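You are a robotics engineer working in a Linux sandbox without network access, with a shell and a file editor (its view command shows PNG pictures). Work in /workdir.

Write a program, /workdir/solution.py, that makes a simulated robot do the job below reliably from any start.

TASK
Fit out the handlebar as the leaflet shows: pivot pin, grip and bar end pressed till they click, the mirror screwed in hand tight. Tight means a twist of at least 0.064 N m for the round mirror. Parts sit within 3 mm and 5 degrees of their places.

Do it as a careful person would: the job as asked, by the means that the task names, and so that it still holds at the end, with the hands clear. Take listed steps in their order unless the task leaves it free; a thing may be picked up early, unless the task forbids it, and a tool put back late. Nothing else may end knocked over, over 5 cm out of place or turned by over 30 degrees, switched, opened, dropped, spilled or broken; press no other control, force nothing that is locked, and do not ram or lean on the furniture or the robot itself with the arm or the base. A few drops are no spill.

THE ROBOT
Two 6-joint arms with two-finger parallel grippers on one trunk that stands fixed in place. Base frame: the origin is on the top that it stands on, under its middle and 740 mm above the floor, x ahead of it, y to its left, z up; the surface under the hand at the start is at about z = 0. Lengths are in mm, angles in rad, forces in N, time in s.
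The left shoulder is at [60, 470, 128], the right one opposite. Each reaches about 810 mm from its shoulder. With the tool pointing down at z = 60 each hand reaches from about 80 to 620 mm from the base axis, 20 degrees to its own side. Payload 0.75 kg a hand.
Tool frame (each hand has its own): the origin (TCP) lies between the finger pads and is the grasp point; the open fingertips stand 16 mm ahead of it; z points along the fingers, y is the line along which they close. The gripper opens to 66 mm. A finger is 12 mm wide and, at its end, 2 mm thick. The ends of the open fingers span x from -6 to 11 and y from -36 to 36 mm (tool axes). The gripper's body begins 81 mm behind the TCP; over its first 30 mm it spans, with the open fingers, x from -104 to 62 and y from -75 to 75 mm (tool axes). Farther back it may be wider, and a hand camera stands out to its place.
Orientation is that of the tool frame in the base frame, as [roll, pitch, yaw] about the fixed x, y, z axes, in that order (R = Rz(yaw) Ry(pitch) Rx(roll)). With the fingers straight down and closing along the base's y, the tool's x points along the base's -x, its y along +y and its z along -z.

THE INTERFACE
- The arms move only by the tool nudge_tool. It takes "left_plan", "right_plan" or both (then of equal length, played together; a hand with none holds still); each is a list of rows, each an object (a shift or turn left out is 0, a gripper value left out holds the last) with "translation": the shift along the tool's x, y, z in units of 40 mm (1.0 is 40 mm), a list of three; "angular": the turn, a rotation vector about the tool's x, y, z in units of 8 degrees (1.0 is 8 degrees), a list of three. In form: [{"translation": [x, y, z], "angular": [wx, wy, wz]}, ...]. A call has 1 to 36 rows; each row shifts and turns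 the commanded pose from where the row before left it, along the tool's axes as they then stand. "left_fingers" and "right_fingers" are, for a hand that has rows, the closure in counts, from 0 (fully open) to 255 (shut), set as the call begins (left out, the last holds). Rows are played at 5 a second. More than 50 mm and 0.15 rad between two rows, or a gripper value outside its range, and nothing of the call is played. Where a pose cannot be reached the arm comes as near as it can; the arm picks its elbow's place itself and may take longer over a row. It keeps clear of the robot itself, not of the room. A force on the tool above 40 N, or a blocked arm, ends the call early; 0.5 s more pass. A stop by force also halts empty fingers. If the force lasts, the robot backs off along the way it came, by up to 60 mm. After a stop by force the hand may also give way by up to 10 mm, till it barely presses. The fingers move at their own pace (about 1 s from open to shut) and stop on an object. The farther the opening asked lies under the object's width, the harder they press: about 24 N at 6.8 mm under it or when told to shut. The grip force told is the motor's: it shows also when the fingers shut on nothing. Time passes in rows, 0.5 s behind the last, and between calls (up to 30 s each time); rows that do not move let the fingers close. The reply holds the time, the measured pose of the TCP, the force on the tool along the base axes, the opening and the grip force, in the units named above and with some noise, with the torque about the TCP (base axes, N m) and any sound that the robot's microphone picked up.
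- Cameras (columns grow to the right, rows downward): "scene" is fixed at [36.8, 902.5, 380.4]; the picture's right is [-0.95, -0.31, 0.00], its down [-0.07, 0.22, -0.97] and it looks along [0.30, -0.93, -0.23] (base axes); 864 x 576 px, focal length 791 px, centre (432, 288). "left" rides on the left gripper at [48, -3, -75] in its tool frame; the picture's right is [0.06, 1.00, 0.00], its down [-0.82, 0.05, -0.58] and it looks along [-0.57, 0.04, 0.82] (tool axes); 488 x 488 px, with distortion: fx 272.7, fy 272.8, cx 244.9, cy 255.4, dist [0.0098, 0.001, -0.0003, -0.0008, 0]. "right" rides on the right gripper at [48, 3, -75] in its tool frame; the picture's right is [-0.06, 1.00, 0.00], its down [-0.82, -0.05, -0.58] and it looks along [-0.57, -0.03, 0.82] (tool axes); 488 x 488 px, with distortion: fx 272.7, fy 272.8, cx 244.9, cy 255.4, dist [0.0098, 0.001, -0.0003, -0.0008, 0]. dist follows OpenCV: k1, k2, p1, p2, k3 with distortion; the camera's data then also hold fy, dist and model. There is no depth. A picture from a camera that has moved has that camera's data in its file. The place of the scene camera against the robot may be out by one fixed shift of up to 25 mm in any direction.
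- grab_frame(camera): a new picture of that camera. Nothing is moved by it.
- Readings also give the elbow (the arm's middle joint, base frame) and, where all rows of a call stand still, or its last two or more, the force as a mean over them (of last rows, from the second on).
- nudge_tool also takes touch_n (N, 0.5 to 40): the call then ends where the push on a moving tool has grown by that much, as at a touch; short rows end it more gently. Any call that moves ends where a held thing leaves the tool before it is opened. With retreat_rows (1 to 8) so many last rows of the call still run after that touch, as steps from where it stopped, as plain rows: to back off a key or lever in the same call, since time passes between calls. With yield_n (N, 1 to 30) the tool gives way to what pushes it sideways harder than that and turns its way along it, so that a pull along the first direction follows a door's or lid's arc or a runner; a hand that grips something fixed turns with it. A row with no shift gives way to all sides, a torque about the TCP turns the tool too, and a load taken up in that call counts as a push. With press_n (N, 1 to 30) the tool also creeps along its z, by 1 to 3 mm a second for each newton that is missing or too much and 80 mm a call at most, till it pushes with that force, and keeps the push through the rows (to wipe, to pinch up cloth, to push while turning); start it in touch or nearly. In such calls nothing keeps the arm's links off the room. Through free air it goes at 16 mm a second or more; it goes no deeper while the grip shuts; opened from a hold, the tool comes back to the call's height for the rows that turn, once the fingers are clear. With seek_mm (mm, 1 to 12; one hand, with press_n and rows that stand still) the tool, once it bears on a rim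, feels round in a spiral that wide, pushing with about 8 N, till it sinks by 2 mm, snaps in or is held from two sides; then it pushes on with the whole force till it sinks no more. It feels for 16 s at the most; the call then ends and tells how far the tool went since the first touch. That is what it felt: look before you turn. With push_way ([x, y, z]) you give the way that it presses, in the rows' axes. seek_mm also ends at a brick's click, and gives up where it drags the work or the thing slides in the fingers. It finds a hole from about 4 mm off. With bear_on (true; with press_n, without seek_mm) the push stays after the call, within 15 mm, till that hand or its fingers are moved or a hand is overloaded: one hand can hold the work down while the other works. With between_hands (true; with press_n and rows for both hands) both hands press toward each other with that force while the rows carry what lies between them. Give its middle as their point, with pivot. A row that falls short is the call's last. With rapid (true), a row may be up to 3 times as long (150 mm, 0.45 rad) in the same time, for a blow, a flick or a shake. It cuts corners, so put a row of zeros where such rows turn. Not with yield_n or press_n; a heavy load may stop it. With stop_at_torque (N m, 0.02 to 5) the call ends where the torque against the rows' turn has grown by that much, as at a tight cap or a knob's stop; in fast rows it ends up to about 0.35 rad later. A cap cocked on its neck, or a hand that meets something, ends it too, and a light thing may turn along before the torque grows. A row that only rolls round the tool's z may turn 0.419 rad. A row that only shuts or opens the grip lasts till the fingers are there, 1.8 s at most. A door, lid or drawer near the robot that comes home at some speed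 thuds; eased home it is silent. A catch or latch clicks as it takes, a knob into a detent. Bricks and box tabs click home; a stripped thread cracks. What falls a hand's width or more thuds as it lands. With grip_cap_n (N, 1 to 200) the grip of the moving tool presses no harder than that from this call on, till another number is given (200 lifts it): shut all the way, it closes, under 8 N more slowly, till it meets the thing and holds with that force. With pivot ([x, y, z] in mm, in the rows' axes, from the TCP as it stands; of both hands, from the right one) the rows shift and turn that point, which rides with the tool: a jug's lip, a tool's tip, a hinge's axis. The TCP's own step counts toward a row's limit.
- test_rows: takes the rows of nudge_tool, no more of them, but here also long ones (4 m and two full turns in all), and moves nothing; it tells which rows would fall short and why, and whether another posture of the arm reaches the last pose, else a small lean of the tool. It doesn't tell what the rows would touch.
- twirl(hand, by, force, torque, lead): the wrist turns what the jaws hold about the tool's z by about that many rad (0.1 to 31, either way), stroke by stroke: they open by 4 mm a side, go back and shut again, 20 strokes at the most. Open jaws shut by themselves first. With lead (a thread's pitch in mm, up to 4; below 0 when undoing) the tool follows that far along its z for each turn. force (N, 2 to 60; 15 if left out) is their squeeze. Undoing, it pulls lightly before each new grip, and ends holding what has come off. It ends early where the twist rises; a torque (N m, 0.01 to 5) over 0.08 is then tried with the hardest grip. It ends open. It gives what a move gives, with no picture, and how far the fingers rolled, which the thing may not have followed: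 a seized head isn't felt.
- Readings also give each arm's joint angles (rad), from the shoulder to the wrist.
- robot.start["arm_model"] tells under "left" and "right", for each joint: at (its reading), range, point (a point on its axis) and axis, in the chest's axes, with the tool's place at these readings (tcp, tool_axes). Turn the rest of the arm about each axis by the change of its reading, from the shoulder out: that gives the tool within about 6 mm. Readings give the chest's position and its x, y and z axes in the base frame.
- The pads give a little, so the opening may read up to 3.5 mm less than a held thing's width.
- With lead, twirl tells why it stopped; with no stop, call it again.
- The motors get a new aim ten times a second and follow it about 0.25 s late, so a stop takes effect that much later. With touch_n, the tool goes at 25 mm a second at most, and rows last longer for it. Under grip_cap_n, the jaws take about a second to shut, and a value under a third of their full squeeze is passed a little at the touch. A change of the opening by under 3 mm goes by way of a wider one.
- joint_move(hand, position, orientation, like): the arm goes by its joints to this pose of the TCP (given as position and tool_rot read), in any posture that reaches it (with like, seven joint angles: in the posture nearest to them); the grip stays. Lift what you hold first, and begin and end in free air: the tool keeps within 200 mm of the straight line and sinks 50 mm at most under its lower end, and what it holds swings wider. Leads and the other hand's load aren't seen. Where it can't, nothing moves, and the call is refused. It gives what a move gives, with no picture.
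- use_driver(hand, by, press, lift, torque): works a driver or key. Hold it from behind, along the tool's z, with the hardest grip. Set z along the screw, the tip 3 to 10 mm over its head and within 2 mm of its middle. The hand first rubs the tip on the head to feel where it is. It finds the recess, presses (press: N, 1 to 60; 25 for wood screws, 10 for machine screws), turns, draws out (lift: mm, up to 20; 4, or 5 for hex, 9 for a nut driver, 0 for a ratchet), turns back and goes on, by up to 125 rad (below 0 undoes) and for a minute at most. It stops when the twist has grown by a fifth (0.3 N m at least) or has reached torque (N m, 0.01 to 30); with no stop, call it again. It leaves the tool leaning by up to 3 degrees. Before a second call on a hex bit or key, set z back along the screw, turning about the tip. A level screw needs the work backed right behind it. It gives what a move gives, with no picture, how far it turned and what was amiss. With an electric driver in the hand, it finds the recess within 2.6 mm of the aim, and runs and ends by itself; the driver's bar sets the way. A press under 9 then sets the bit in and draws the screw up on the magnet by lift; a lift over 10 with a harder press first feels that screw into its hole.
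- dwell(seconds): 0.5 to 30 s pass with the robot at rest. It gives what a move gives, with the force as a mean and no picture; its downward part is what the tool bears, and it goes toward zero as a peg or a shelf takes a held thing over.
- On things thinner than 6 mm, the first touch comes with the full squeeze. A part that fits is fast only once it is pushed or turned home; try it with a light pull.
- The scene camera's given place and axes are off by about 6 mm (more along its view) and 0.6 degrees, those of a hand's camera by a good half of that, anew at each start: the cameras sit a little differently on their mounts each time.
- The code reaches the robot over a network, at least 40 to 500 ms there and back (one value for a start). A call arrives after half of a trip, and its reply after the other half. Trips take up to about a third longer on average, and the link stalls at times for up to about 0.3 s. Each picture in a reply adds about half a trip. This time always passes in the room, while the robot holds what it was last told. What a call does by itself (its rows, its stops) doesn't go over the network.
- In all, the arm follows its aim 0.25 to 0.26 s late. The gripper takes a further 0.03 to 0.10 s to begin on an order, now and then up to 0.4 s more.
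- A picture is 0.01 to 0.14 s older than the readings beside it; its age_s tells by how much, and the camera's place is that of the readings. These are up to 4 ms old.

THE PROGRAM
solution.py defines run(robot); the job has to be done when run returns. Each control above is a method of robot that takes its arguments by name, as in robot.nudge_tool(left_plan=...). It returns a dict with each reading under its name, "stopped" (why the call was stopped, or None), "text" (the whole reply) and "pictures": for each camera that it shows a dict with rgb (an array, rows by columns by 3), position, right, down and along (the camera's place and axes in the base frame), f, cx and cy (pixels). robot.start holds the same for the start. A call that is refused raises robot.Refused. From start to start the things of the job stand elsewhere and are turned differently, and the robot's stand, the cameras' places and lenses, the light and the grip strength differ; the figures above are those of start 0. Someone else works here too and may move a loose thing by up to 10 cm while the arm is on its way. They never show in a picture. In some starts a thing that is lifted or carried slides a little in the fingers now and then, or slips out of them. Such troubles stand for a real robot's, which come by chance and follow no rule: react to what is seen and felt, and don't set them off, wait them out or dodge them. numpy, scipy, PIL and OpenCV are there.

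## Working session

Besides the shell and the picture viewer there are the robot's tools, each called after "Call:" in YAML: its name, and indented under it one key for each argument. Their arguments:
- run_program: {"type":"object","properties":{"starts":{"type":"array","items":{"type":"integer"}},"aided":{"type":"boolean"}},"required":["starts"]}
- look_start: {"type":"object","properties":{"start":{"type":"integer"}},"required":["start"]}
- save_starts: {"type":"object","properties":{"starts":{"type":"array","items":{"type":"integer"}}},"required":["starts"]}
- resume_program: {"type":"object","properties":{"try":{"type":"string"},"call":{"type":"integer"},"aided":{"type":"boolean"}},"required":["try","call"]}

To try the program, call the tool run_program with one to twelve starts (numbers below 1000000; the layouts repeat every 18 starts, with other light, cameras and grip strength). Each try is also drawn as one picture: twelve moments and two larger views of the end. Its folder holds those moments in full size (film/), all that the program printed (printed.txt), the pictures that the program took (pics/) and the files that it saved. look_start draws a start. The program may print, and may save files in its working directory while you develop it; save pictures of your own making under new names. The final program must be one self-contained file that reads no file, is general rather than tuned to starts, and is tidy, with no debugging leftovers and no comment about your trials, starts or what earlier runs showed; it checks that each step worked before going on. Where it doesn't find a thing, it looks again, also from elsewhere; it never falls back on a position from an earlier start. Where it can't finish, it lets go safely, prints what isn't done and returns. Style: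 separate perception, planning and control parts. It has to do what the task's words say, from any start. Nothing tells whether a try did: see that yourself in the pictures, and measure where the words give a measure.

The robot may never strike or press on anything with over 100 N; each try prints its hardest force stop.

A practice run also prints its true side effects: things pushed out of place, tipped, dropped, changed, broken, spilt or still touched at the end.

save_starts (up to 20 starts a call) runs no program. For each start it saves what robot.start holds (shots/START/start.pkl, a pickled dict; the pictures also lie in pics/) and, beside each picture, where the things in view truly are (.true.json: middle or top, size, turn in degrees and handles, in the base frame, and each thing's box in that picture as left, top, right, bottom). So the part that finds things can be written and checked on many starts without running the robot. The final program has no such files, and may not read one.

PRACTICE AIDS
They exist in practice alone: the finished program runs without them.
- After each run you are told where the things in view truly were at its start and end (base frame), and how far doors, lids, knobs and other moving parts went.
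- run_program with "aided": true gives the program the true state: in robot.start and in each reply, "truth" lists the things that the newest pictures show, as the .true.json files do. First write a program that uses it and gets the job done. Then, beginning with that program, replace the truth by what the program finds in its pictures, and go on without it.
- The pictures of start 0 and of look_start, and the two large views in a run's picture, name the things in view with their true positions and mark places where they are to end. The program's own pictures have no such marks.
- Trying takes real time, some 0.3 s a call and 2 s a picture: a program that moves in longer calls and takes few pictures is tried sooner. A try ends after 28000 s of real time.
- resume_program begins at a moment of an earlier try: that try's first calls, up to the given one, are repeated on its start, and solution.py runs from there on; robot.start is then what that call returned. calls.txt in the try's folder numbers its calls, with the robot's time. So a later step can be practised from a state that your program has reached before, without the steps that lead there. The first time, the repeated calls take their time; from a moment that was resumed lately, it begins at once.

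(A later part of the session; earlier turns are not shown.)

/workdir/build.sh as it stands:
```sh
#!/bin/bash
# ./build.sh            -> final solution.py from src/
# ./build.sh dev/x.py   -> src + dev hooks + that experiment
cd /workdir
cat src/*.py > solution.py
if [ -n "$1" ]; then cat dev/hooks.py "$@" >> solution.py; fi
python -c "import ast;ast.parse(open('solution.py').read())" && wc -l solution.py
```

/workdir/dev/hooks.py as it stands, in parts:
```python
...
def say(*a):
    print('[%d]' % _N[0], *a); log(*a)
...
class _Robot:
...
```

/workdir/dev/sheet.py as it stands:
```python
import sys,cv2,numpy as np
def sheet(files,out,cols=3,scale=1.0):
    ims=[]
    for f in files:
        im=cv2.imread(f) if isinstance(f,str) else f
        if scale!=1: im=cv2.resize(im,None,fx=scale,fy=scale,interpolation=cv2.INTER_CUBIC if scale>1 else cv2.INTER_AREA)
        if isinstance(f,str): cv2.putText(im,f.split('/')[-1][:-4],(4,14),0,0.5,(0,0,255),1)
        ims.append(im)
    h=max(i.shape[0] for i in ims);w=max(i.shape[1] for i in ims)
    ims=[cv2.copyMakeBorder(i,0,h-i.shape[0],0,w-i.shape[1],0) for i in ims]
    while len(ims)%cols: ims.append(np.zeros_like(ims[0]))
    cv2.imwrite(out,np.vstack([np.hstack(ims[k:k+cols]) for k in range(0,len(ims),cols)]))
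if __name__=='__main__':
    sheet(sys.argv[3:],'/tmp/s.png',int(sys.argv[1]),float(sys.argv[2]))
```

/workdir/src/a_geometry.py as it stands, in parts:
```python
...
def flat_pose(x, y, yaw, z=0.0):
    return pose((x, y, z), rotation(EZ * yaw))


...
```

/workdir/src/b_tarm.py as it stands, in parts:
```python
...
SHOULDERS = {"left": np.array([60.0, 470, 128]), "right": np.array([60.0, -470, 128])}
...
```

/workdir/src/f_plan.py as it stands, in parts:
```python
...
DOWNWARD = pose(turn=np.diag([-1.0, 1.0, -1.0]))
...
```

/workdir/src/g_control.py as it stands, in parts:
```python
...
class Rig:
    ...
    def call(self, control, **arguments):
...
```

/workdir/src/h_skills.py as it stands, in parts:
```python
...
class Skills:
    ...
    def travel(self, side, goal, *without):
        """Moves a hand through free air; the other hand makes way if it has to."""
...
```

```bash
cd /workdir; cat dev/hooks.py dev/lib.py; for i in 1 2 3 4 6 7; do echo "## x$i"; cat dev/x$i.py; done
```

```text
# ---------------- development hooks (never part of the final program) ----------------
import os, pickle, time as _time, io
np.set_printoptions(suppress=True, linewidth=200, precision=2)
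_LOG = open('log.txt', 'w'); _N = [0]; _T0 = _time.time(); _TRUTH = {}
def log(*a):
    print('[%d %ds]' % (_N[0], _time.time() - _T0), *a, file=_LOG, flush=True)
def say(*a):
    print('[%d]' % _N[0], *a); log(*a)
_USUAL = tuple(a + b for a in ('left_', 'right_') for b in ('position', 'tool_rot', 'wrist_force', 'torque', 'gripper_width', 'finger_force', 'joint angles', 'elbow', 'mean force')) + ('time_s', 'chest', 'left joints allow', 'right joints allow')
class _Robot:
    def __init__(s, robot): s._r = robot; s.start = robot.start; s.Refused = robot.Refused; _note(robot.start)
    def __getattr__(s, name):
        def f(**kw):
            r = getattr(s._r, name)(**kw); _N[0] += 1; _note(r)
            extra = [l for l in r['text'].splitlines() if not l.startswith(_USUAL) and l.strip()] if name != 'grab_frame' else []
            keys = {k: v for k, v in r.items() if not k.startswith(_USUAL) and k not in ('text', 'pictures', 'truth') and v is not None}
            if extra or (keys and name != 'grab_frame'): say('REPLY', name, extra or keys)
            return r
        return f
def _note(r):
    for t in r.get('truth') or []: _TRUTH[t['name']] = t
_NAMES = {'handlebar stub': STUB, 'lever board': LEVER_BOARD, 'grip board': GRIP_BOARD}
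def put_truth(w):
    T = _TRUTH
    for n, k in _NAMES.items():
        if n in T: w.put(k, flat_pose(*T[n]['centre'][:2], T[n]['yaw'] * DEG), flat_spread(1, .5))
    for k, (b, p) in HOLDERS.items():
        if w[b].known: w.put(k, w[b].pose @ p, spread(1, .7), w[b])
    if 'pivot pin' in T: w.put(PIN, shift(*T['pivot pin']['centre']), spread([2, 2, .7], .2))
    if 'brake lever' in T:
        t = T['brake lever']; w.put(LEVER, flat_pose(*t['centre'][:2], t['yaw'] * DEG, t['centre'][2]) @ shift(-73, -14, 0), spread([3, 3, 2], [2 + t['tilt'] * .7, 1.5 + t['tilt'] * .3, 1.5]))
    if 'handlebar leaflet' in T:
        t = T['handlebar leaflet']; w.put(LEAFLET, flat_pose(*t['centre'][:2], (t['yaw'] + 90) * DEG) @ shift(-96.5), flat_spread(3, 1))
def truth_of(*words):
    return [(t['name'], t['centre'], t.get('yaw'), t.get('tilt')) for n, t in _TRUTH.items() if any(w in n for w in words)]
os.makedirs('ov', exist_ok=True)
_view, _observe = World.view, World.observe
def _my_view(self, side, picture):
    v = _view(self, side, picture); v.tag = '%03d_%s' % (_N[0], side[0]); v.picture = picture
    v.overlay = cv2.resize((255 * (np.clip(v.rgb[..., ::-1], 0, 255) / 255) ** .75).astype('uint8'), None, fx=2, fy=2, interpolation=cv2.INTER_CUBIC); v.k = 0
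    cv2.imwrite('ov/%s.jpg' % v.tag, v.overlay); _dump(v, self, side)
    return v
def _dump(v, w, side):
    pickle.dump(dict(side=side, picture={k: x for k, x in v.picture.items() if k != 'rgb'}, balance=w.arms[side].balance, mount=w.arms[side].mount,
                     arms={s: (a.pose, a.width, a.reading) for s, a in w.arms.items()}, bodies={k.name: b.pose for k, b in w.bodies.items() if b.known}), open('ov/%s.pkl' % v.tag, 'wb'))
def _my_observe(self, view, side, kind, *a, **kw):
    rel = lambda: inverse(self.arms[side].pose) @ self[kind].pose
    before = rel(); fit = _observe(self, view, side, kind, *a, **kw)
    if fit.count:
        d = step_between(before, rel()); (kind in PARTS or kind is STUB) and log('  see', view.tag, kind.name, 'sup %.2f n %d' % (fit.support, fit.count), 'moved', d[:3].round(1), (d[3:] / DEG).round(1))
        e = outline(kind.shape, fit.pose, (self.aim(view, side, kind), view)[1], 3.0) if 0 else None
        self.aim(view, side, kind); e = outline(kind.shape, self[kind].pose, view, 3.0)
        colour = [(0, 255, 255), (255, 0, 255), (0, 255, 0), (0, 128, 255), (255, 255, 0)][view.k % 5] if fit.support >= GOOD_SUPPORT else (0, 0, 255); view.k += 1
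        for u in (view.pixels(place(self[kind].pose, e.points)) + .5) * 2 - .5: cv2.circle(view.overlay, tuple(np.round(u * 16).astype(int)), 12, colour, -1, cv2.LINE_AA, 4)
        cv2.imwrite('ov/%s.jpg' % view.tag, view.overlay); _dump(view, self, side)
    return fit
World.view, World.observe = _my_view, _my_observe
class _P(pickle.Pickler):
    def persistent_id(s, o):
        if isinstance(o, Kind): return ('kind', o.name)
        if isinstance(o, _Robot): return ('robot', 0)
        if isinstance(o, type) and globals().get(o.__name__) is o: return ('class', o.__name__)
def checkpoint(job, name):
    with open('ck_%s.pkl' % name, 'wb') as f: _P(f).dump((_N[0], job, {k: v for k, v in _TRUTH.items()}))
    say('checkpoint', name)
def restore(robot, run, name):
    class U(pickle.Unpickler):
        def persistent_load(s, p):
            if p[0] == 'kind': return next(k for k in globals().values() if isinstance(k, Kind) and k.name == p[1])
            return robot if p[0] == 'robot' else globals()[p[1]]
    _N[0], job, T = U(open('/workdir/runs/%s/ck_%s.pkl' % (run, name), 'rb')).load(); _TRUTH.update(T)
    for a in job.world.arms.values():
        was = a.reading; a.take(robot.start); log('restore diff', step_between(was, a.reading))
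    return job
_settle = Hand.settle
def _my_settle(self, goal, point=None, *a, **kw):
    n = _N[0]; e0 = step_between(goal, self.pose); ok = _settle(self, goal, point, *a, **kw); e = step_between(goal, self.pose)
    log('  settle', self.side, ok, _N[0] - n, 'from', e0[:3].round(1), (e0[3:] / DEG).round(1), 'to', e[:3].round(1), (e[3:] / DEG).round(1), 'trim', (self.trim * 1e3).round(1)); return ok
Hand.settle = _my_settle

_DATA = []
_play = Rig.play
def _my_play(self, aims, **o):
    try: _play(self, aims, **o)
    finally:
        for h in aims:
            if h.command_known: _DATA.append((h.side, h.command, h.arm.reading, h.arm.force, h.arm.torque))
        pickle.dump(_DATA, open('joints.pkl', 'wb'))
Rig.play = _my_play
def state(job, side, kind, note=''):
    d, a = job.offset(kind); rel = inverse(job.seat(kind)) @ job.world[kind].pose
    ang = rotation_vector(turn_between(kind.axis, rel[:3, :3] @ kind.axis)) if kind is not LEVER else rotation_vector(rel)
    arm = job.hands[side].arm
    say(note, kind.name, 'd %.1f' % d, 'aside', a.round(1), 'ang', (ang / DEG).round(1), 'F', (job.seat(kind)[:3, :3].T @ arm.force).round(0), 'w', arm.width)
def true_state(job, kind):
    n = [k for k in _TRUTH if kind.name in k]
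    s = _TRUTH['handlebar stub']; S = flat_pose(*s['centre'][:2], s['yaw'] * DEG)
    for k in n: t = _TRUTH[k]; say('  TRUE', k, place(inverse(S), t['centre']).round(1), 'yaw', round(t['yaw'] - s['yaw'], 1), 'tilt', t.get('tilt'), 'stub', s['centre'], s['yaw'])
import sys,pickle,json,time,glob; sys.path.insert(0,'/workdir/dev')
for _f in sorted(glob.glob('/workdir/src/*.py')): exec(compile(open(_f).read(),_f,'exec'))
from sheet import sheet
np.set_printoptions(suppress=True,linewidth=200,precision=2)
class NS:
    def __init__(s,P): s.__dict__.update(P)
def draw(view,items,scale=2,crop=None,gamma=.75):
    im=(255*(np.clip(view.rgb[...,::-1],0,255)/255)**gamma).astype('uint8')
    im=cv2.resize(im,None,fx=scale,fy=scale,interpolation=cv2.INTER_CUBIC); allp=[]
    for k,(shape,where) in enumerate(items):
        e=outline(shape,where,view,3.0); px=view.pixels(place(where,e.points)); allp.append(px)
        for u in (px+.5)*scale-.5: cv2.circle(im,tuple(np.round(u*16).astype(int)),12,[(0,255,255),(255,0,255),(0,255,0),(0,128,255),(255,255,0)][k%5],-1,cv2.LINE_AA,4)
    if crop:
        px=np.vstack(allp); c=(px.min(0)+px.max(0))/2 if len(px) else np.array([244,244])
        if not np.isscalar(crop): c=view.pixels(np.array(crop[1],float)); crop=crop[0]
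        a=np.clip(c-crop/2,0,view.size-crop).astype(int)*scale; im=im[a[1]:a[1]+crop*scale,a[0]:a[0]+crop*scale]
    return im
def load_start(s): return pickle.load(open(f'/workdir/shots/{s}/start.pkl','rb'))
def truth(s):
    T={}
    for f in glob.glob(f'/workdir/shots/{s}/pics/*.true.json'): T.update({t['name']:t for t in json.load(open(f))['things']})
    return T
def labels(view,items):
    """per-pixel name of the nearest piece's (kind,paint)"""
    ys,xs=np.mgrid[0:488,0:488]; rays=view.rays(np.c_[xs.ravel(),ys.ravel()]); eye=view.camera[:3,3]
    best=np.full(len(rays),1e9); lab=np.zeros(len(rays),int); names=[None]
    for name,shape,where in items:
        back=inverse(where); e=place(back,eye); R=rays@back[:3,:3].T; Rn=R/np.linalg.norm(R,axis=1)[:,None]
        for pc in shape:
            c=pc.centre-e; near=np.flatnonzero(np.linalg.norm(c)**2-np.maximum(Rn@c,0)**2<pc.radius**2)
            st=pc.planes[:,:3]@e+pc.planes[:,3]; sl=R[near]@pc.planes[:,:3].T; cut=-st/np.where(abs(sl)<1e-9,1e-9,sl)
            en=np.where(sl<0,cut,0).max(1,initial=0); lv=np.where(sl>=0,cut,1e9).min(1,initial=1e9); hit=(en<lv)&(en<best[near])
            names.append((name,pc.paint)); best[near[hit]]=en[hit]; lab[near[hit]]=len(names)-1
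    return lab.reshape(488,488),names
TN={'handlebar stub':STUB,'lever board':LEVER_BOARD,'grip board':GRIP_BOARD}
def put_truth(w,T):
    for n,k in TN.items():
        if n in T: w.put(k,flat_pose(*T[n]['centre'][:2],T[n]['yaw']*DEG),flat_spread(3,1))
    for k,(b,p) in HOLDERS.items():
        if w[b].known: w.put(k,w[b].pose@p,spread(1,.7),w[b])
    if 'pivot pin' in T: w.put(PIN,shift(*T['pivot pin']['centre']),spread([3,3,.7],.2))
    if 'brake lever' in T:
        t=T['brake lever']; w.put(LEVER,flat_pose(*t['centre'][:2],t['yaw']*DEG,t['centre'][2])@shift(-73,-14,0),spread([3,3,2],[2+t['tilt']*.7,1.5+t['tilt']*.3,1.5]))
    if 'handlebar leaflet' in T:
        t=T['handlebar leaflet']; w.put(LEAFLET,flat_pose(*t['centre'][:2],(t['yaw']+90)*DEG)@shift(-96.5),flat_spread(3,1))
def load_ck(run,name):
    class U(pickle.Unpickler):
        def persistent_load(s,p):
            if p[0]=='kind': return next(k for k in globals().values() if isinstance(k,Kind) and k.name==p[1])
            return None if p[0]=='robot' else globals()[p[1]]
    return U(open('/workdir/runs/%s/ck_%s.pkl'%(run,name),'rb')).load()[1]
KINDS={k.name:k for k in list(globals().values()) if isinstance(k,Kind)}
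def load_view(run,tag,start_n=0):
    """a logged view (ov/TAG.pkl) with its picture from pics/"""
    d=pickle.load(open(f'/workdir/runs/{run}/ov/{tag}.pkl','rb')); pic=dict(d['picture'])
    import PIL.Image
    f=d.get('file')
    if f is None:
        c=[g for g in sorted(glob.glob(f'/workdir/runs/{run}/pics/*_{d["side"]}.json')) if np.allclose(json.load(open(g))['position'],pic['position'],atol=.06)]
        f=c[0][:-5]+'.png'
    pic['rgb']=np.array(PIL.Image.open(f).convert('RGB'))
    a=d['arms'][d['side']]; v=View(pic,a[0]@d['mount'],balance=d['balance'])
    v.covers=[(gripper_shape(round(a[1])),a[0])]; v.bodies=d['bodies']; v.arms=d['arms']; v.side=d['side']
    return v
## x1
def survey(job):
    for side, s in (('left', 1), ('right', -1)):
        job.travel(side, flat_pose(300, 280 * s, -0.6 * s, 280) @ spin(EY, 20 * DEG) @ DOWNWARD)
    job.look(['left', 'right'])
    for side, s in (('left', 1), ('right', -1)):
        job.travel(side, flat_pose(260, 175 * s, -1.1 * s, 250) @ spin(EY, 10 * DEG) @ DOWNWARD)
    job.look(['left', 'right'], LEVER, PIN)
def run(robot):
    job = Skills(_Robot(robot)); w = job.world; put_truth(w)
    survey(job); checkpoint(job, 'survey')
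    goal = flat_pose(250, -15, -90 * DEG); start = w[STUB].pose
    a, b = np.r_[start[:2, 3], yaw_of(start)], np.array([250, -15, -80 * DEG])
    path = [flat_pose(*(a + (b - a) * t)) for t in np.linspace(0, 1, 16)]
    chosen = plan_two_holds(path, w.solids([STUB]))
    say({s: (h.tool[:3, 3], h.tool[:3, 2], h.tool[:3, 0]) for s, h in chosen.items()})
    try: job.slide_stub(path, chosen)
    except Setback as e: say(e)
    job.rig.call('dwell', seconds=1)
    for side, hand in job.hands.items():
        goal = path[-1] @ chosen[side].tool; q = hand.arm.joints
        say(side, 'lag', hand.pose[:3, 3] - goal[:3, 3], 'F', hand.arm.force, 'w', hand.arm.width, 'e', 1e3 * (solve_joints(side, hand.command) - q - dead_band(side, q)[0]), 'tau', jacobian(side, q).T @ np.r_[hand.arm.force / 1000, hand.arm.torque] * 1)
    job.rig.robot.grab_frame(camera='left'); say(truth_of('stub'))
    for hand in job.hands.values(): hand.relax()
    for hand in job.hands.values(): hand.grip(OPEN)
    for hand in job.hands.values(): hand.line(hand.pose @ shift(z=-HOVER))
    w.put(STUB, path[-1], flat_spread(12, 5)); job.look(['left', 'right']); say(truth_of('stub'), w[STUB].pose[:2, 3], yaw_of(w[STUB].pose) / DEG)
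    for side in job.hands: job.park(side)
    checkpoint(job, 'slid')
## x2
def run(robot):
    robot = _Robot(robot); job = restore(robot, '010_start10', 'slid'); w = job.world
    w.loosen(LEVER, spread([5, 5, 2], [4, 2, 5]))
    side, kind = 'left', LEVER; hand = job.hands[side]
    job.study(side, kind); say(w[kind].pose); job.take(side, kind); say('width', hand.arm.width)
    job.present(side, kind); job.line_up(side, kind, 10); state(job, side, kind); job.line_up(side, kind, 3); state(job, side, kind)
    checkpoint(job, 'lined')
    for d in (16, 8, 0):
        job.advance(side, kind, d); state(job, side, kind, 'to %d' % d)
    job.advance(side, kind, 0, 5); state(job, side, kind, 'push')
    job.look(['left', 'right'], kind); state(job, side, kind, 'seen'); true_state(job, kind)
    hand.relax(); state(job, side, kind, 'relaxed')
    hand.grip(hand.arm.width + 14); w.put(kind, w[kind].pose, spread(1.5, 2), w[STUB])
    hand.line(hand.pose @ shift(z=-HOVER), pace=8)
    job.look(['left', 'right'], kind); state(job, side, kind, 'released'); true_state(job, kind)
    checkpoint(job, 'lever')
## x3
def run(robot):
    robot = _Robot(robot); job = restore(robot, '012_start10', 'lever'); w = job.world
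    w.put(LEAFLET, flat_pose(601,-67,-1*DEG)@shift(-96.5),flat_spread(3,1)); job.hands['left'].grip(OPEN); job.park('right')
    side, kind = 'left', PIN; hand = job.hands[side]
    job.study(side, kind); say(w[kind].pose[:3, 3]); job.take(side, kind); say('width', hand.arm.width, w[kind].local)
    job.present(side, kind); job.line_up(side, kind, 8); state(job, side, kind); job.line_up(side, kind, 2.5); state(job, side, kind)
    checkpoint(job, 'lined')
    for d in (17, 12, 6):
        job.advance(side, kind, d); state(job, side, kind, 'to %d' % d)
    job.look(['left', 'right'], kind, LEVER); state(job, side, kind, 'seen'); true_state(job, kind); true_state(job, LEVER)
    for f in (0, 5, 10, 15):
        job.advance(side, kind, 0, f); state(job, side, kind, 'push %d' % f)
    job.look(['left', 'right'], kind, LEVER); state(job, side, kind, 'seen'); true_state(job, kind); true_state(job, LEVER)
    hand.relax(); state(job, side, kind, 'relaxed')
    hand.grip(hand.arm.width + 14); w.put(kind, w[kind].pose, spread(1.5, 2), w[STUB])
    hand.line(hand.pose @ shift(z=-HOVER), pace=8)
    job.look(['left', 'right'], kind); state(job, side, kind, 'released'); true_state(job, kind)
    checkpoint(job, 'pin')
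## x4
def run(robot):
    robot = _Robot(robot); job = restore(robot, '015_start10', 'pin'); w = job.world
    for kind, ds, fs in ((RING, (122, 110, 60, 10, 0), (4,)), (TUBE, (117, 112, 100, 60, 10, 0), (4,)), (GRIP, (110, 104, 90, 60, 10, 3, 0), (4, 8, 12, 16, 20)), (PLUG, (26, 20, 10, 3, 0), (4, 8, 12, 16, 20))):
        side = 'right'; hand = job.hands[side]
        job.study(side, kind); job.take(side, kind); say('width', hand.arm.width, w[kind].local[:3, 3], w[kind].local[:3, 0])
        job.present(side, kind); job.line_up(side, kind, 8); job.line_up(side, kind, 2.5); state(job, side, kind)
        checkpoint(job, 'lined_' + kind.name.split()[-1]); job.rig.heard = ''
        for d in ds:
            job.advance(side, kind, d, pace=4 if d > MOUTHS[kind][0] - 20 else 10); state(job, side, kind, 'to %d' % d)
        for f in fs:
            if 'snap' not in job.rig.heard: job.advance(side, kind, 0, f); state(job, side, kind, 'push %d' % f)
        job.look(['left', 'right'], kind); state(job, side, kind, 'seen'); true_state(job, kind)
        hand.relax()
        hand.grip(hand.arm.width + 14); w.put(kind, w[kind].pose, spread(1.5, 2), w[STUB])
        hand.line(hand.pose @ shift(z=-HOVER), pace=8); hand.grip(OPEN)
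        job.look(['left', 'right'], kind); state(job, side, kind, 'released'); true_state(job, kind)
        checkpoint(job, kind.name.split()[-1])
## x6
def run(robot):
    robot = _Robot(robot); job = restore(robot, '018_start10', 'mirror'); w = job.world
    side, kind = 'left', MIRROR; hand = job.hands[side]
    job.study(side, kind); job.take(side, kind); say('width', hand.arm.width, w[kind].local[:3, 3], w[kind].local[:3, 2])
    job.present(side, kind); job.line_up(side, kind, 8); job.line_up(side, kind, 2.5); state(job, side, kind); true_state(job, kind)
    checkpoint(job, 'lined')
    for d, f in ((8, 0), (6, 0), (5, 3)):
        job.advance(side, kind, d, f); state(job, side, kind, 'to %d' % d)
    job.look(['left', 'right'], kind); state(job, side, kind, 'seen'); true_state(job, kind)
    checkpoint(job, 'down')
    for i in range(4):
        d = job.offset(kind)[0]; tool = job.tool_at(side, kind, d - .3)
        seat = job.seat(kind)
        path = [seat @ spin(EZ, -a) @ inverse(seat) @ tool for a in np.linspace(0, 1.35, 8)]
        hand.follow(path, pace=26, force=-3 * EZ)
        q = hand.arm.joints
        say('q6', q[5].round(2), 'e', (1e3 * (solve_joints(side, hand.command) - q - dead_band(side, q)[0])).round(1), 'torque', hand.arm.torque)
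        job.look(['left', 'right'], kind); state(job, side, kind, 'seen'); true_state(job, kind)
    checkpoint(job, 'turned')
## x7
def run(robot):
    robot = _Robot(robot); job = restore(robot, '019_start10', 'turned'); w = job.world
    side, kind = 'left', MIRROR; hand = job.hands[side]; hand.trim[:] = 0
    seat = job.seat(kind); d = 3.5
    grips = [h.tool for h in holds(kind)]
    yaw = yaw_of(inverse(seat) @ w[kind].pose)
    hand.relax()
    for i in range(9):
        hand.grip(45)
        at = lambda yaw, g: seat @ shift(z=d) @ spin(EZ, yaw) @ g
        w.put(kind, at(yaw, np.eye(4)), spread([.3, .3, 1.5], [.5, .5, 5]), w[STUB])
        g = min(grips, key=lambda g: abs(hand.joints_for(at(yaw, g))[5] + 1.3))
        up = shift(z=62); a, b = up @ hand.pose, up @ at(yaw, g)
        hand.follow([*straight_path(hand.pose, a), *joint_path(side, a, b)], pace=28)
        job.look(['right'], kind); state(job, side, kind, 'free'); true_state(job, kind)
        yaw = yaw_of(inverse(seat) @ w[kind].pose); d = job.offset(kind)[0]
        hand.line(at(yaw, g)); hand.grip(0); say('w', hand.arm.width)
        for k in range(4):
            hand.follow([at(yaw - a, g) for a in np.linspace(0, np.pi / 4, 5)], pace=26); yaw -= np.pi / 4
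            q = hand.arm.joints
            say('  q6 %.2f' % q[5], 'lag', (1e3 * wrap(hand.joints_for(at(yaw, g)) - q)).round(0), 'tz', hand.arm.torque[2], 'w', hand.arm.width)
            if hand.arm.width > 22.5: break
        if hand.arm.width > 21: break
    job.look(['left', 'right'], kind); true_state(job, kind)
    hand.grip(45); hand.line(shift(z=62) @ hand.pose); job.look(['right']); true_state(job, kind)
```

```bash
cd /workdir; cat runs/020_start10/log.txt | grep -v "  see" | cut -c1-200 | head -120; ls shots/0 shots/0/pics; python -c "
import json
d=json.load(open('shots/0/pics/000_scene.true.json'))
for t in d['things']: print(t)
"
```

```text
[506 182s] restore diff [-0.4  -0.42 -6.78 -0.01  0.01 -0.  ]
[506 182s] restore diff [-0.   -0.02  0.14  0.   -0.    0.  ]
[511 196s] free mirror d 3.8 aside [-0.   0.1  0. ] ang [-0.1  0.1  0. ] F [9. 2. 6.] w 45.2
[511 196s]   TRUE round mirror [-73.2  -0.3 189. ] yaw 224.0 tilt 0 stub [259.0, -17.0, 57.0] -80.0
[513 201s] w 19.5
[514 207s]   q6 0.26 lag [-1. -6. 17.  2. -8.  0.] tz -0.02 w 19.5
[515 212s]   q6 1.04 lag [ 1. -6. 16.  3. -9.  5.] tz -0.02 w 19.5
[516 217s]   q6 1.83 lag [  2.  -6.  16.   2. -14.   3.] tz -0.03 w 19.5
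[517 223s]   q6 2.62 lag [  1.  -4.  12.   2. -16.   2.] tz -0.01 w 19.5
[521 232s] free mirror d 3.1 aside [-0.   0.2  0. ] ang [0.1 0.1 0. ] F [ 0. -0.  0.] w 45.2
[521 232s]   TRUE round mirror [-74.    0.9 188. ] yaw 46.0 tilt 0 stub [259.0, -17.0, 57.0] -80.0
[523 236s] w 19.5
[524 240s]   q6 0.23 lag [ -1.  -6.  17.   1. -14.   7.] tz 0.03 w 19.5
[525 244s]   q6 1.02 lag [ -1.  -5.  16.   2. -14.   1.] tz 0.01 w 19.5
[526 248s]   q6 1.80 lag [  0.  -4.  13.   1. -12.   6.] tz 0.07 w 19.5
[527 252s]   q6 2.59 lag [ -2.  -6.  16.   3. -15.   1.] tz -0.01 w 19.5
[531 260s] free mirror d 2.6 aside [0.1 0.1 0. ] ang [-0.1 -0.1  0. ] F [-1. -0. -2.] w 45.2
[531 260s]   TRUE round mirror [-73.2  -0.3 187. ] yaw 227.0 tilt 0 stub [259.0, -17.0, 57.0] -80.0
[533 264s] w 19.1
[534 269s]   q6 0.24 lag [ -1. -10.  20.   0. -14.   1.] tz 0.04 w 19.1
[535 273s]   q6 1.02 lag [  1. -10.  19.   1. -15.   7.] tz 0.04 w 19.1
[536 278s]   q6 1.81 lag [  1.  -8.  15.   1. -15.   2.] tz -0.01 w 19.5
[537 283s]   q6 2.59 lag [  1. -10.  18.  -0. -21.   4.] tz -0.01 w 19.5
[541 293s] free mirror d 1.8 aside [0.  0.3 0. ] ang [0.3 0.2 0. ] F [3. 1. 2.] w 45.2
[541 293s]   TRUE round mirror [-74.    0.9 187. ] yaw 47.0 tilt 0 stub [259.0, -17.0, 57.0] -80.0
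[543 297s] w 19.5
[544 302s]   q6 0.16 lag [  0.  -7.  20.  -0. -17.   8.] tz -0.01 w 19.5
[545 307s]   q6 0.95 lag [  0. -10.  25.  -0. -23.  -0.] tz 0.02 w 19.5
[546 312s]   q6 1.73 lag [  1.  -5.  17.  -0. -16.   2.] tz -0.03 w 19.5
[547 317s]   q6 2.52 lag [ -2.  -7.  18.   3. -18.   1.] tz 0.04 w 19.5
[551 327s] free mirror d 1.3 aside [0. 0. 0.] ang [-0.1 -0.   0. ] F [9. 1. 5.] w 45.2
[551 327s]   TRUE round mirror [-73.2  -0.3 186. ] yaw 231.0 tilt 0 stub [259.0, -17.0, 57.0] -80.0
[553 331s] w 19.1
[554 336s]   q6 0.14 lag [ -1.  -5.  23.  -2. -20.   3.] tz 0.05 w 19.1
[555 341s]   q6 0.92 lag [ -2.  -4.  20.   1. -17.   4.] tz -0.03 w 19.5
[556 347s]   q6 1.71 lag [ -1.  -2.  17.   0. -13.   4.] tz 0.03 w 19.1
[557 353s]   q6 2.49 lag [ -0.  -8.  26.  -1. -21.   5.] tz 0.01 w 19.1
[561 363s] free mirror d 0.6 aside [-0.   0.1  0. ] ang [0.  0.1 0. ] F [-9. -1. -7.] w 45.2
[561 363s]   TRUE round mirror [-74.    0.9 186. ] yaw 53.0 tilt 0 stub [259.0, -17.0, 57.0] -80.0
[563 367s] w 19.5
[564 373s]   q6 0.11 lag [ -0.  -5.  21.  -0. -19.   7.] tz 0.04 w 19.5
[565 379s]   q6 0.89 lag [  1.  -6.  21.  -2. -20.   5.] tz 0.0 w 19.5
[566 384s]   q6 1.68 lag [ -1.  -3.  16.   1. -15.   2.] tz 0.03 w 19.5
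[567 389s]   q6 2.46 lag [ -1.  -3.  15.  -1. -13.   2.] tz 0.05 w 19.1
[571 400s] free mirror d -0.0 aside [-0. -0.  0.] ang [-0.3  0.   0. ] F [-3. -1. -3.] w 45.2
[571 400s]   TRUE round mirror [-73.2  -0.3 185. ] yaw 234.0 tilt 0 stub [259.0, -17.0, 57.0] -80.0
[573 404s] w 19.5
[574 410s]   q6 0.07 lag [ -0.  -9.  28.  -2. -29.   6.] tz 0.05 w 19.5
[575 416s]   q6 0.80 lag [ -2.  -6.  23.   5. -21.  66.] tz 0.98 w 21.1
[576 421s] REPLY nudge_tool ['stops so far: 1', 'stopped in row 6 (left hand): the arm was blocked; the commanded pose is now the measured one']
shots/0:
pics
start.pkl

shots/0/pics:
000_left.json
000_left.png
000_left.true.json
000_right.json
000_right.png
000_right.true.json
000_scene.json
000_scene.png
000_scene.true.json
{'name': 'handlebar stub', 'centre': [308.0, -34.0, 57.0], 'size': [280.0, 120.0, 113.0], 'yaw': 89.0, 'tilt': 0, 'foot_top_z': [0.0, 113.0], 'box': [379, 290, 530, 439]}
{'name': 'brake lever', 'centre': [171.0, 174.0, 6.0], 'size': [163.0, 48.0, 16.0], 'yaw': 118.0, 'tilt': 1, 'foot_top_z': [-4.0, 16.0], 'box': [493, 438, 583, 513]}
{'name': 'blue thrust ring', 'centre': [230.0, -299.0, 30.0], 'size': [36.0, 36.0, 5.0], 'yaw': -61.0, 'tilt': 90, 'foot_top_z': [12.0, 48.0], 'box': [544, 312, 567, 332]}
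{'name': 'throttle tube', 'centre': [297.0, -367.0, 31.0], 'size': [38.0, 38.0, 119.0], 'yaw': -80.0, 'tilt': 90, 'foot_top_z': [12.0, 50.0], 'box': [504, 294, 541, 329]}
{'name': 'pivot pin', 'centre': [323.0, 168.0, 17.0], 'size': [13.0, 13.0, 33.0], 'yaw': 3.0, 'tilt': 0, 'foot_top_z': [0.0, 33.0], 'box': [391, 425, 403, 451]}
{'name': 'hand grip', 'centre': [381.0, -376.0, 35.0], 'size': [44.0, 44.0, 118.0], 'yaw': 91.0, 'tilt': 90, 'foot_top_z': [13.0, 57.0], 'box': [451, 285, 496, 316]}
{'name': 'red bar end', 'centre': [217.0, -400.0, 29.0], 'size': [31.0, 31.0, 56.0], 'yaw': 83.0, 'tilt': 91, 'foot_top_z': [13.0, 45.0], 'box': [564, 298, 585, 317]}
{'name': 'round mirror', 'centre': [384.0, 302.0, 95.0], 'size': [84.0, 20.0, 165.0], 'yaw': -77.0, 'tilt': 0, 'foot_top_z': [12.0, 177.0], 'box': [264, 325, 303, 486]}
{'name': 'grip board', 'centre': [317.0, -370.0, 12.0], 'size': [220.0, 280.0, 23.0], 'yaw': -97.0, 'tilt': 0, 'foot_top_z': [0.0, 23.0], 'box': [409, 303, 607, 354]}
{'name': 'lever board', 'centre': [300.0, 283.0, 17.0], 'size': [220.0, 280.0, 33.0], 'yaw': -77.0, 'tilt': 0, 'foot_top_z': [0.0, 33.0], 'box': [187, 446, 529, 576]}
{'name': 'teal t-shirt', 'centre': [465.0, 742.0, 38.0], 'corners': [[527.0, 829.0, 47.0], [333.0, 785.0, 15.0], [382.0, 627.0, 6.0], [592.0, 710.0, 18.0]], 'top_z': 98.0, 'own_corners': [[337.0, 791.0, 6.0], [407.0, 634.0, 6.0], [484.0, 661.0, 18.0], [428.0, 795.0, 5.0]], 'lies_open': 0.13, 'neck': [508.0, 660.0, 8.0]}
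{'name': 'washing basket', 'centre': [343.0, 734.0, 43.0], 'size': [285.0, 510.0, 85.0], 'yaw': -90.0, 'tilt': 0, 'foot_top_z': [0.0, 85.0]}
{'name': 'teal t-shirt', 'centre': [213.0, 732.0, 40.0], 'corners': [[235.0, 860.0, 23.0], [99.0, 670.0, 71.0], [244.0, 607.0, 20.0], [327.0, 743.0, 19.0]], 'top_z': 96.0, 'own_corners': [[278.0, 752.0, 6.0], [266.0, 762.0, 6.0], [298.0, 727.0, 5.0], [249.0, 847.0, 44.0]], 'lies_open': 0.12, 'neck': [165.0, 764.0, 80.0]}
```

View /workdir/start0/pics/000_scene.png

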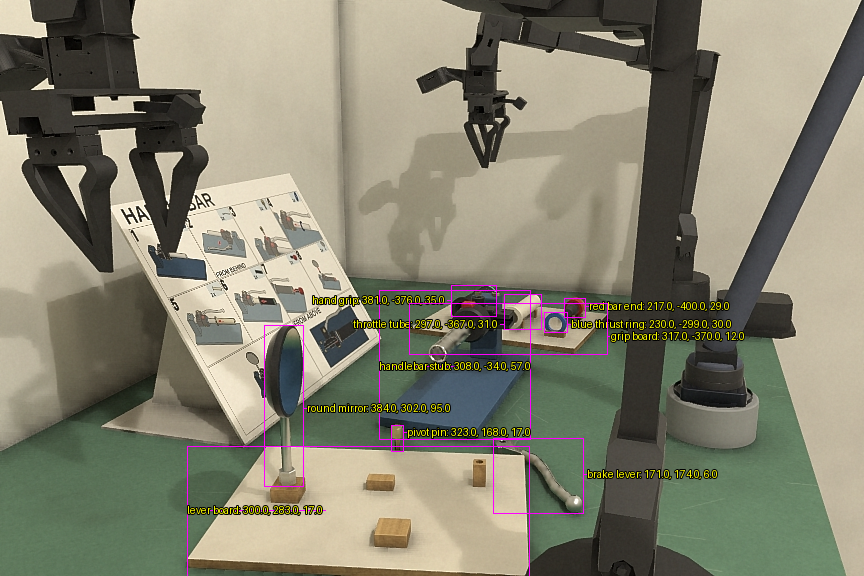

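```bash
cd /workdir; ls runs/010_start10/ov/*.jpg | head -8; cat dev/sheet.py; python dev/sheet.py 4 0.45 $(ls runs/010_start10/ov/*.jpg | head -4); grep -h "  see" runs/016_start10/log.txt runs/014_start10/log.txt runs/012_start10/log.txt runs/019_start10/log.txt | awk '{k=$5" "$6; for(i=1;i<=NF;i++) if($i=="sup") {s[k]=s[k]" "$(i+1)}} END{for(k in s) print k, substr(s[k],1,170)}' | grep -v "mirror sup" | head -20
```

```text
runs/010_start10/ov/007_l.jpg
runs/010_start10/ov/007_r.jpg
runs/010_start10/ov/012_l.jpg
runs/010_start10/ov/012_r.jpg
runs/010_start10/ov/017_l.jpg
runs/010_start10/ov/017_r.jpg
runs/010_start10/ov/033_l.jpg
runs/010_start10/ov/033_r.jpg
import sys,cv2,numpy as np
def sheet(files,out,cols=3,scale=1.0):
    ims=[]
    for f in files:
        im=cv2.imread(f) if isinstance(f,str) else f
        if scale!=1: im=cv2.resize(im,None,fx=scale,fy=scale,interpolation=cv2.INTER_CUBIC if scale>1 else cv2.INTER_AREA)
        if isinstance(f,str): cv2.putText(im,f.split('/')[-1][:-4],(4,14),0,0.5,(0,0,255),1)
        ims.append(im)
    h=max(i.shape[0] for i in ims);w=max(i.shape[1] for i in ims)
    ims=[cv2.copyMakeBorder(i,0,h-i.shape[0],0,w-i.shape[1],0) for i in ims]
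    while len(ims)%cols: ims.append(np.zeros_like(ims[0]))
    cv2.imwrite(out,np.vstack([np.hstack(ims[k:k+cols]) for k in range(0,len(ims),cols)]))
if __name__=='__main__':
    sheet(sys.argv[3:],'/tmp/s.png',int(sys.argv[1]),float(sys.argv[2]))
pivot pin  0.74 0.73 0.77 0.55 0.65 0.62 0.63 0.61 0.69 0.54 0.69 0.94 0.92 0.63
brake lever  0.73 0.63 0.85 0.61 0.72 0.64 0.61 0.75 0.63 0.72 0.62 0.76 0.60 0.74 0.60 0.75 0.64 0.72 0.63 0.74 0.40 0.70 0.64
lever board  0.86 0.93 0.90 0.90 0.90 0.91 0.92 0.93 0.93 0.91
bar end  0.79 0.77 0.76 0.81 0.75 0.78 0.76 0.80 0.73 0.80 0.73 0.82 0.70 0.73 0.91
grip board  0.97 0.95 0.67 0.83 0.85 0.84 0.85 0.88 0.88 0.97 0.95
hand grip  0.83 0.82 0.78 0.82 0.76 0.82 0.76 0.82 0.77 0.82 0.76 0.79 0.83 0.78 0.87 0.81
thrust ring  0.74 0.57 0.57 0.81 0.56 0.89 0.49 0.87 0.50 0.84 0.38 0.54
handlebar stub  0.68 0.66 0.84 0.72 0.83 0.72 0.83 0.73 0.81 0.83 0.66 0.84 0.74 0.65 0.75 0.73 0.84 0.73 0.84 0.73 0.84 0.71 0.85 0.89 0.74 0.87 0.85 0.69 0.79 0.89 0.77 0.89 0.77 0.88
throttle tube  0.77 0.77 0.80 0.79 0.77 0.73 0.81 0.70 0.83 0.68 0.70 0.90 0.72 0.95
```

View /tmp/s.png

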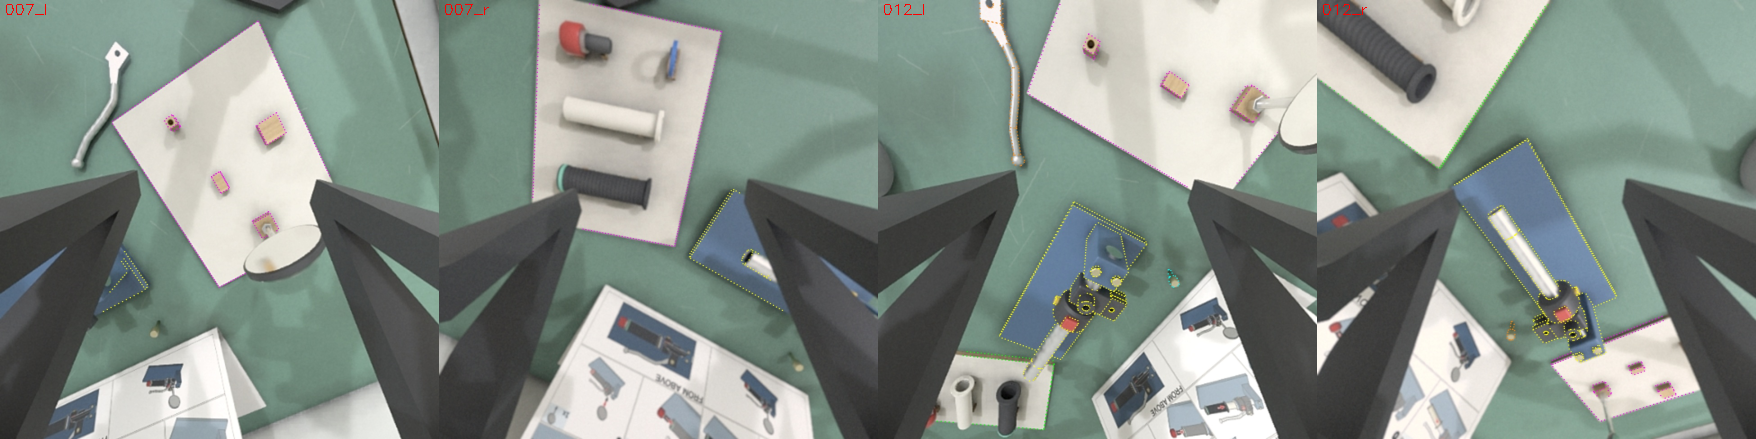

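```bash
cd /workdir; cat > dev/x8.py <<'EOF'
def run(robot):
    robot = _Robot(robot); job = Skills(robot); data = []
    for x, y, z, yaw in ((380, 330, 310, -0.3), (200, 300, 300, -0.5), (250, 200, 280, -1.2), (390, 190, 300, -0.3)):
        for side, s in (('left', 1), ('right', -1)):
            try: job.travel(side, flat_pose(x, y * s, yaw * s, z) @ DOWNWARD)
            except Setback as e: say(side, x, e)
        reply = job.rig.call('dwell', seconds=0.5)
        data.append(({k: v for k, v in reply.items() if k != 'pictures'}, {s: robot.grab_frame(camera=s)['pictures'][s] for s in SHOULDERS}))
    pickle.dump((robot.start, data, _TRUTH), open('survey.pkl', 'wb'))
EOF
./build.sh dev/x8.py
```

```text
1716 solution.py
```

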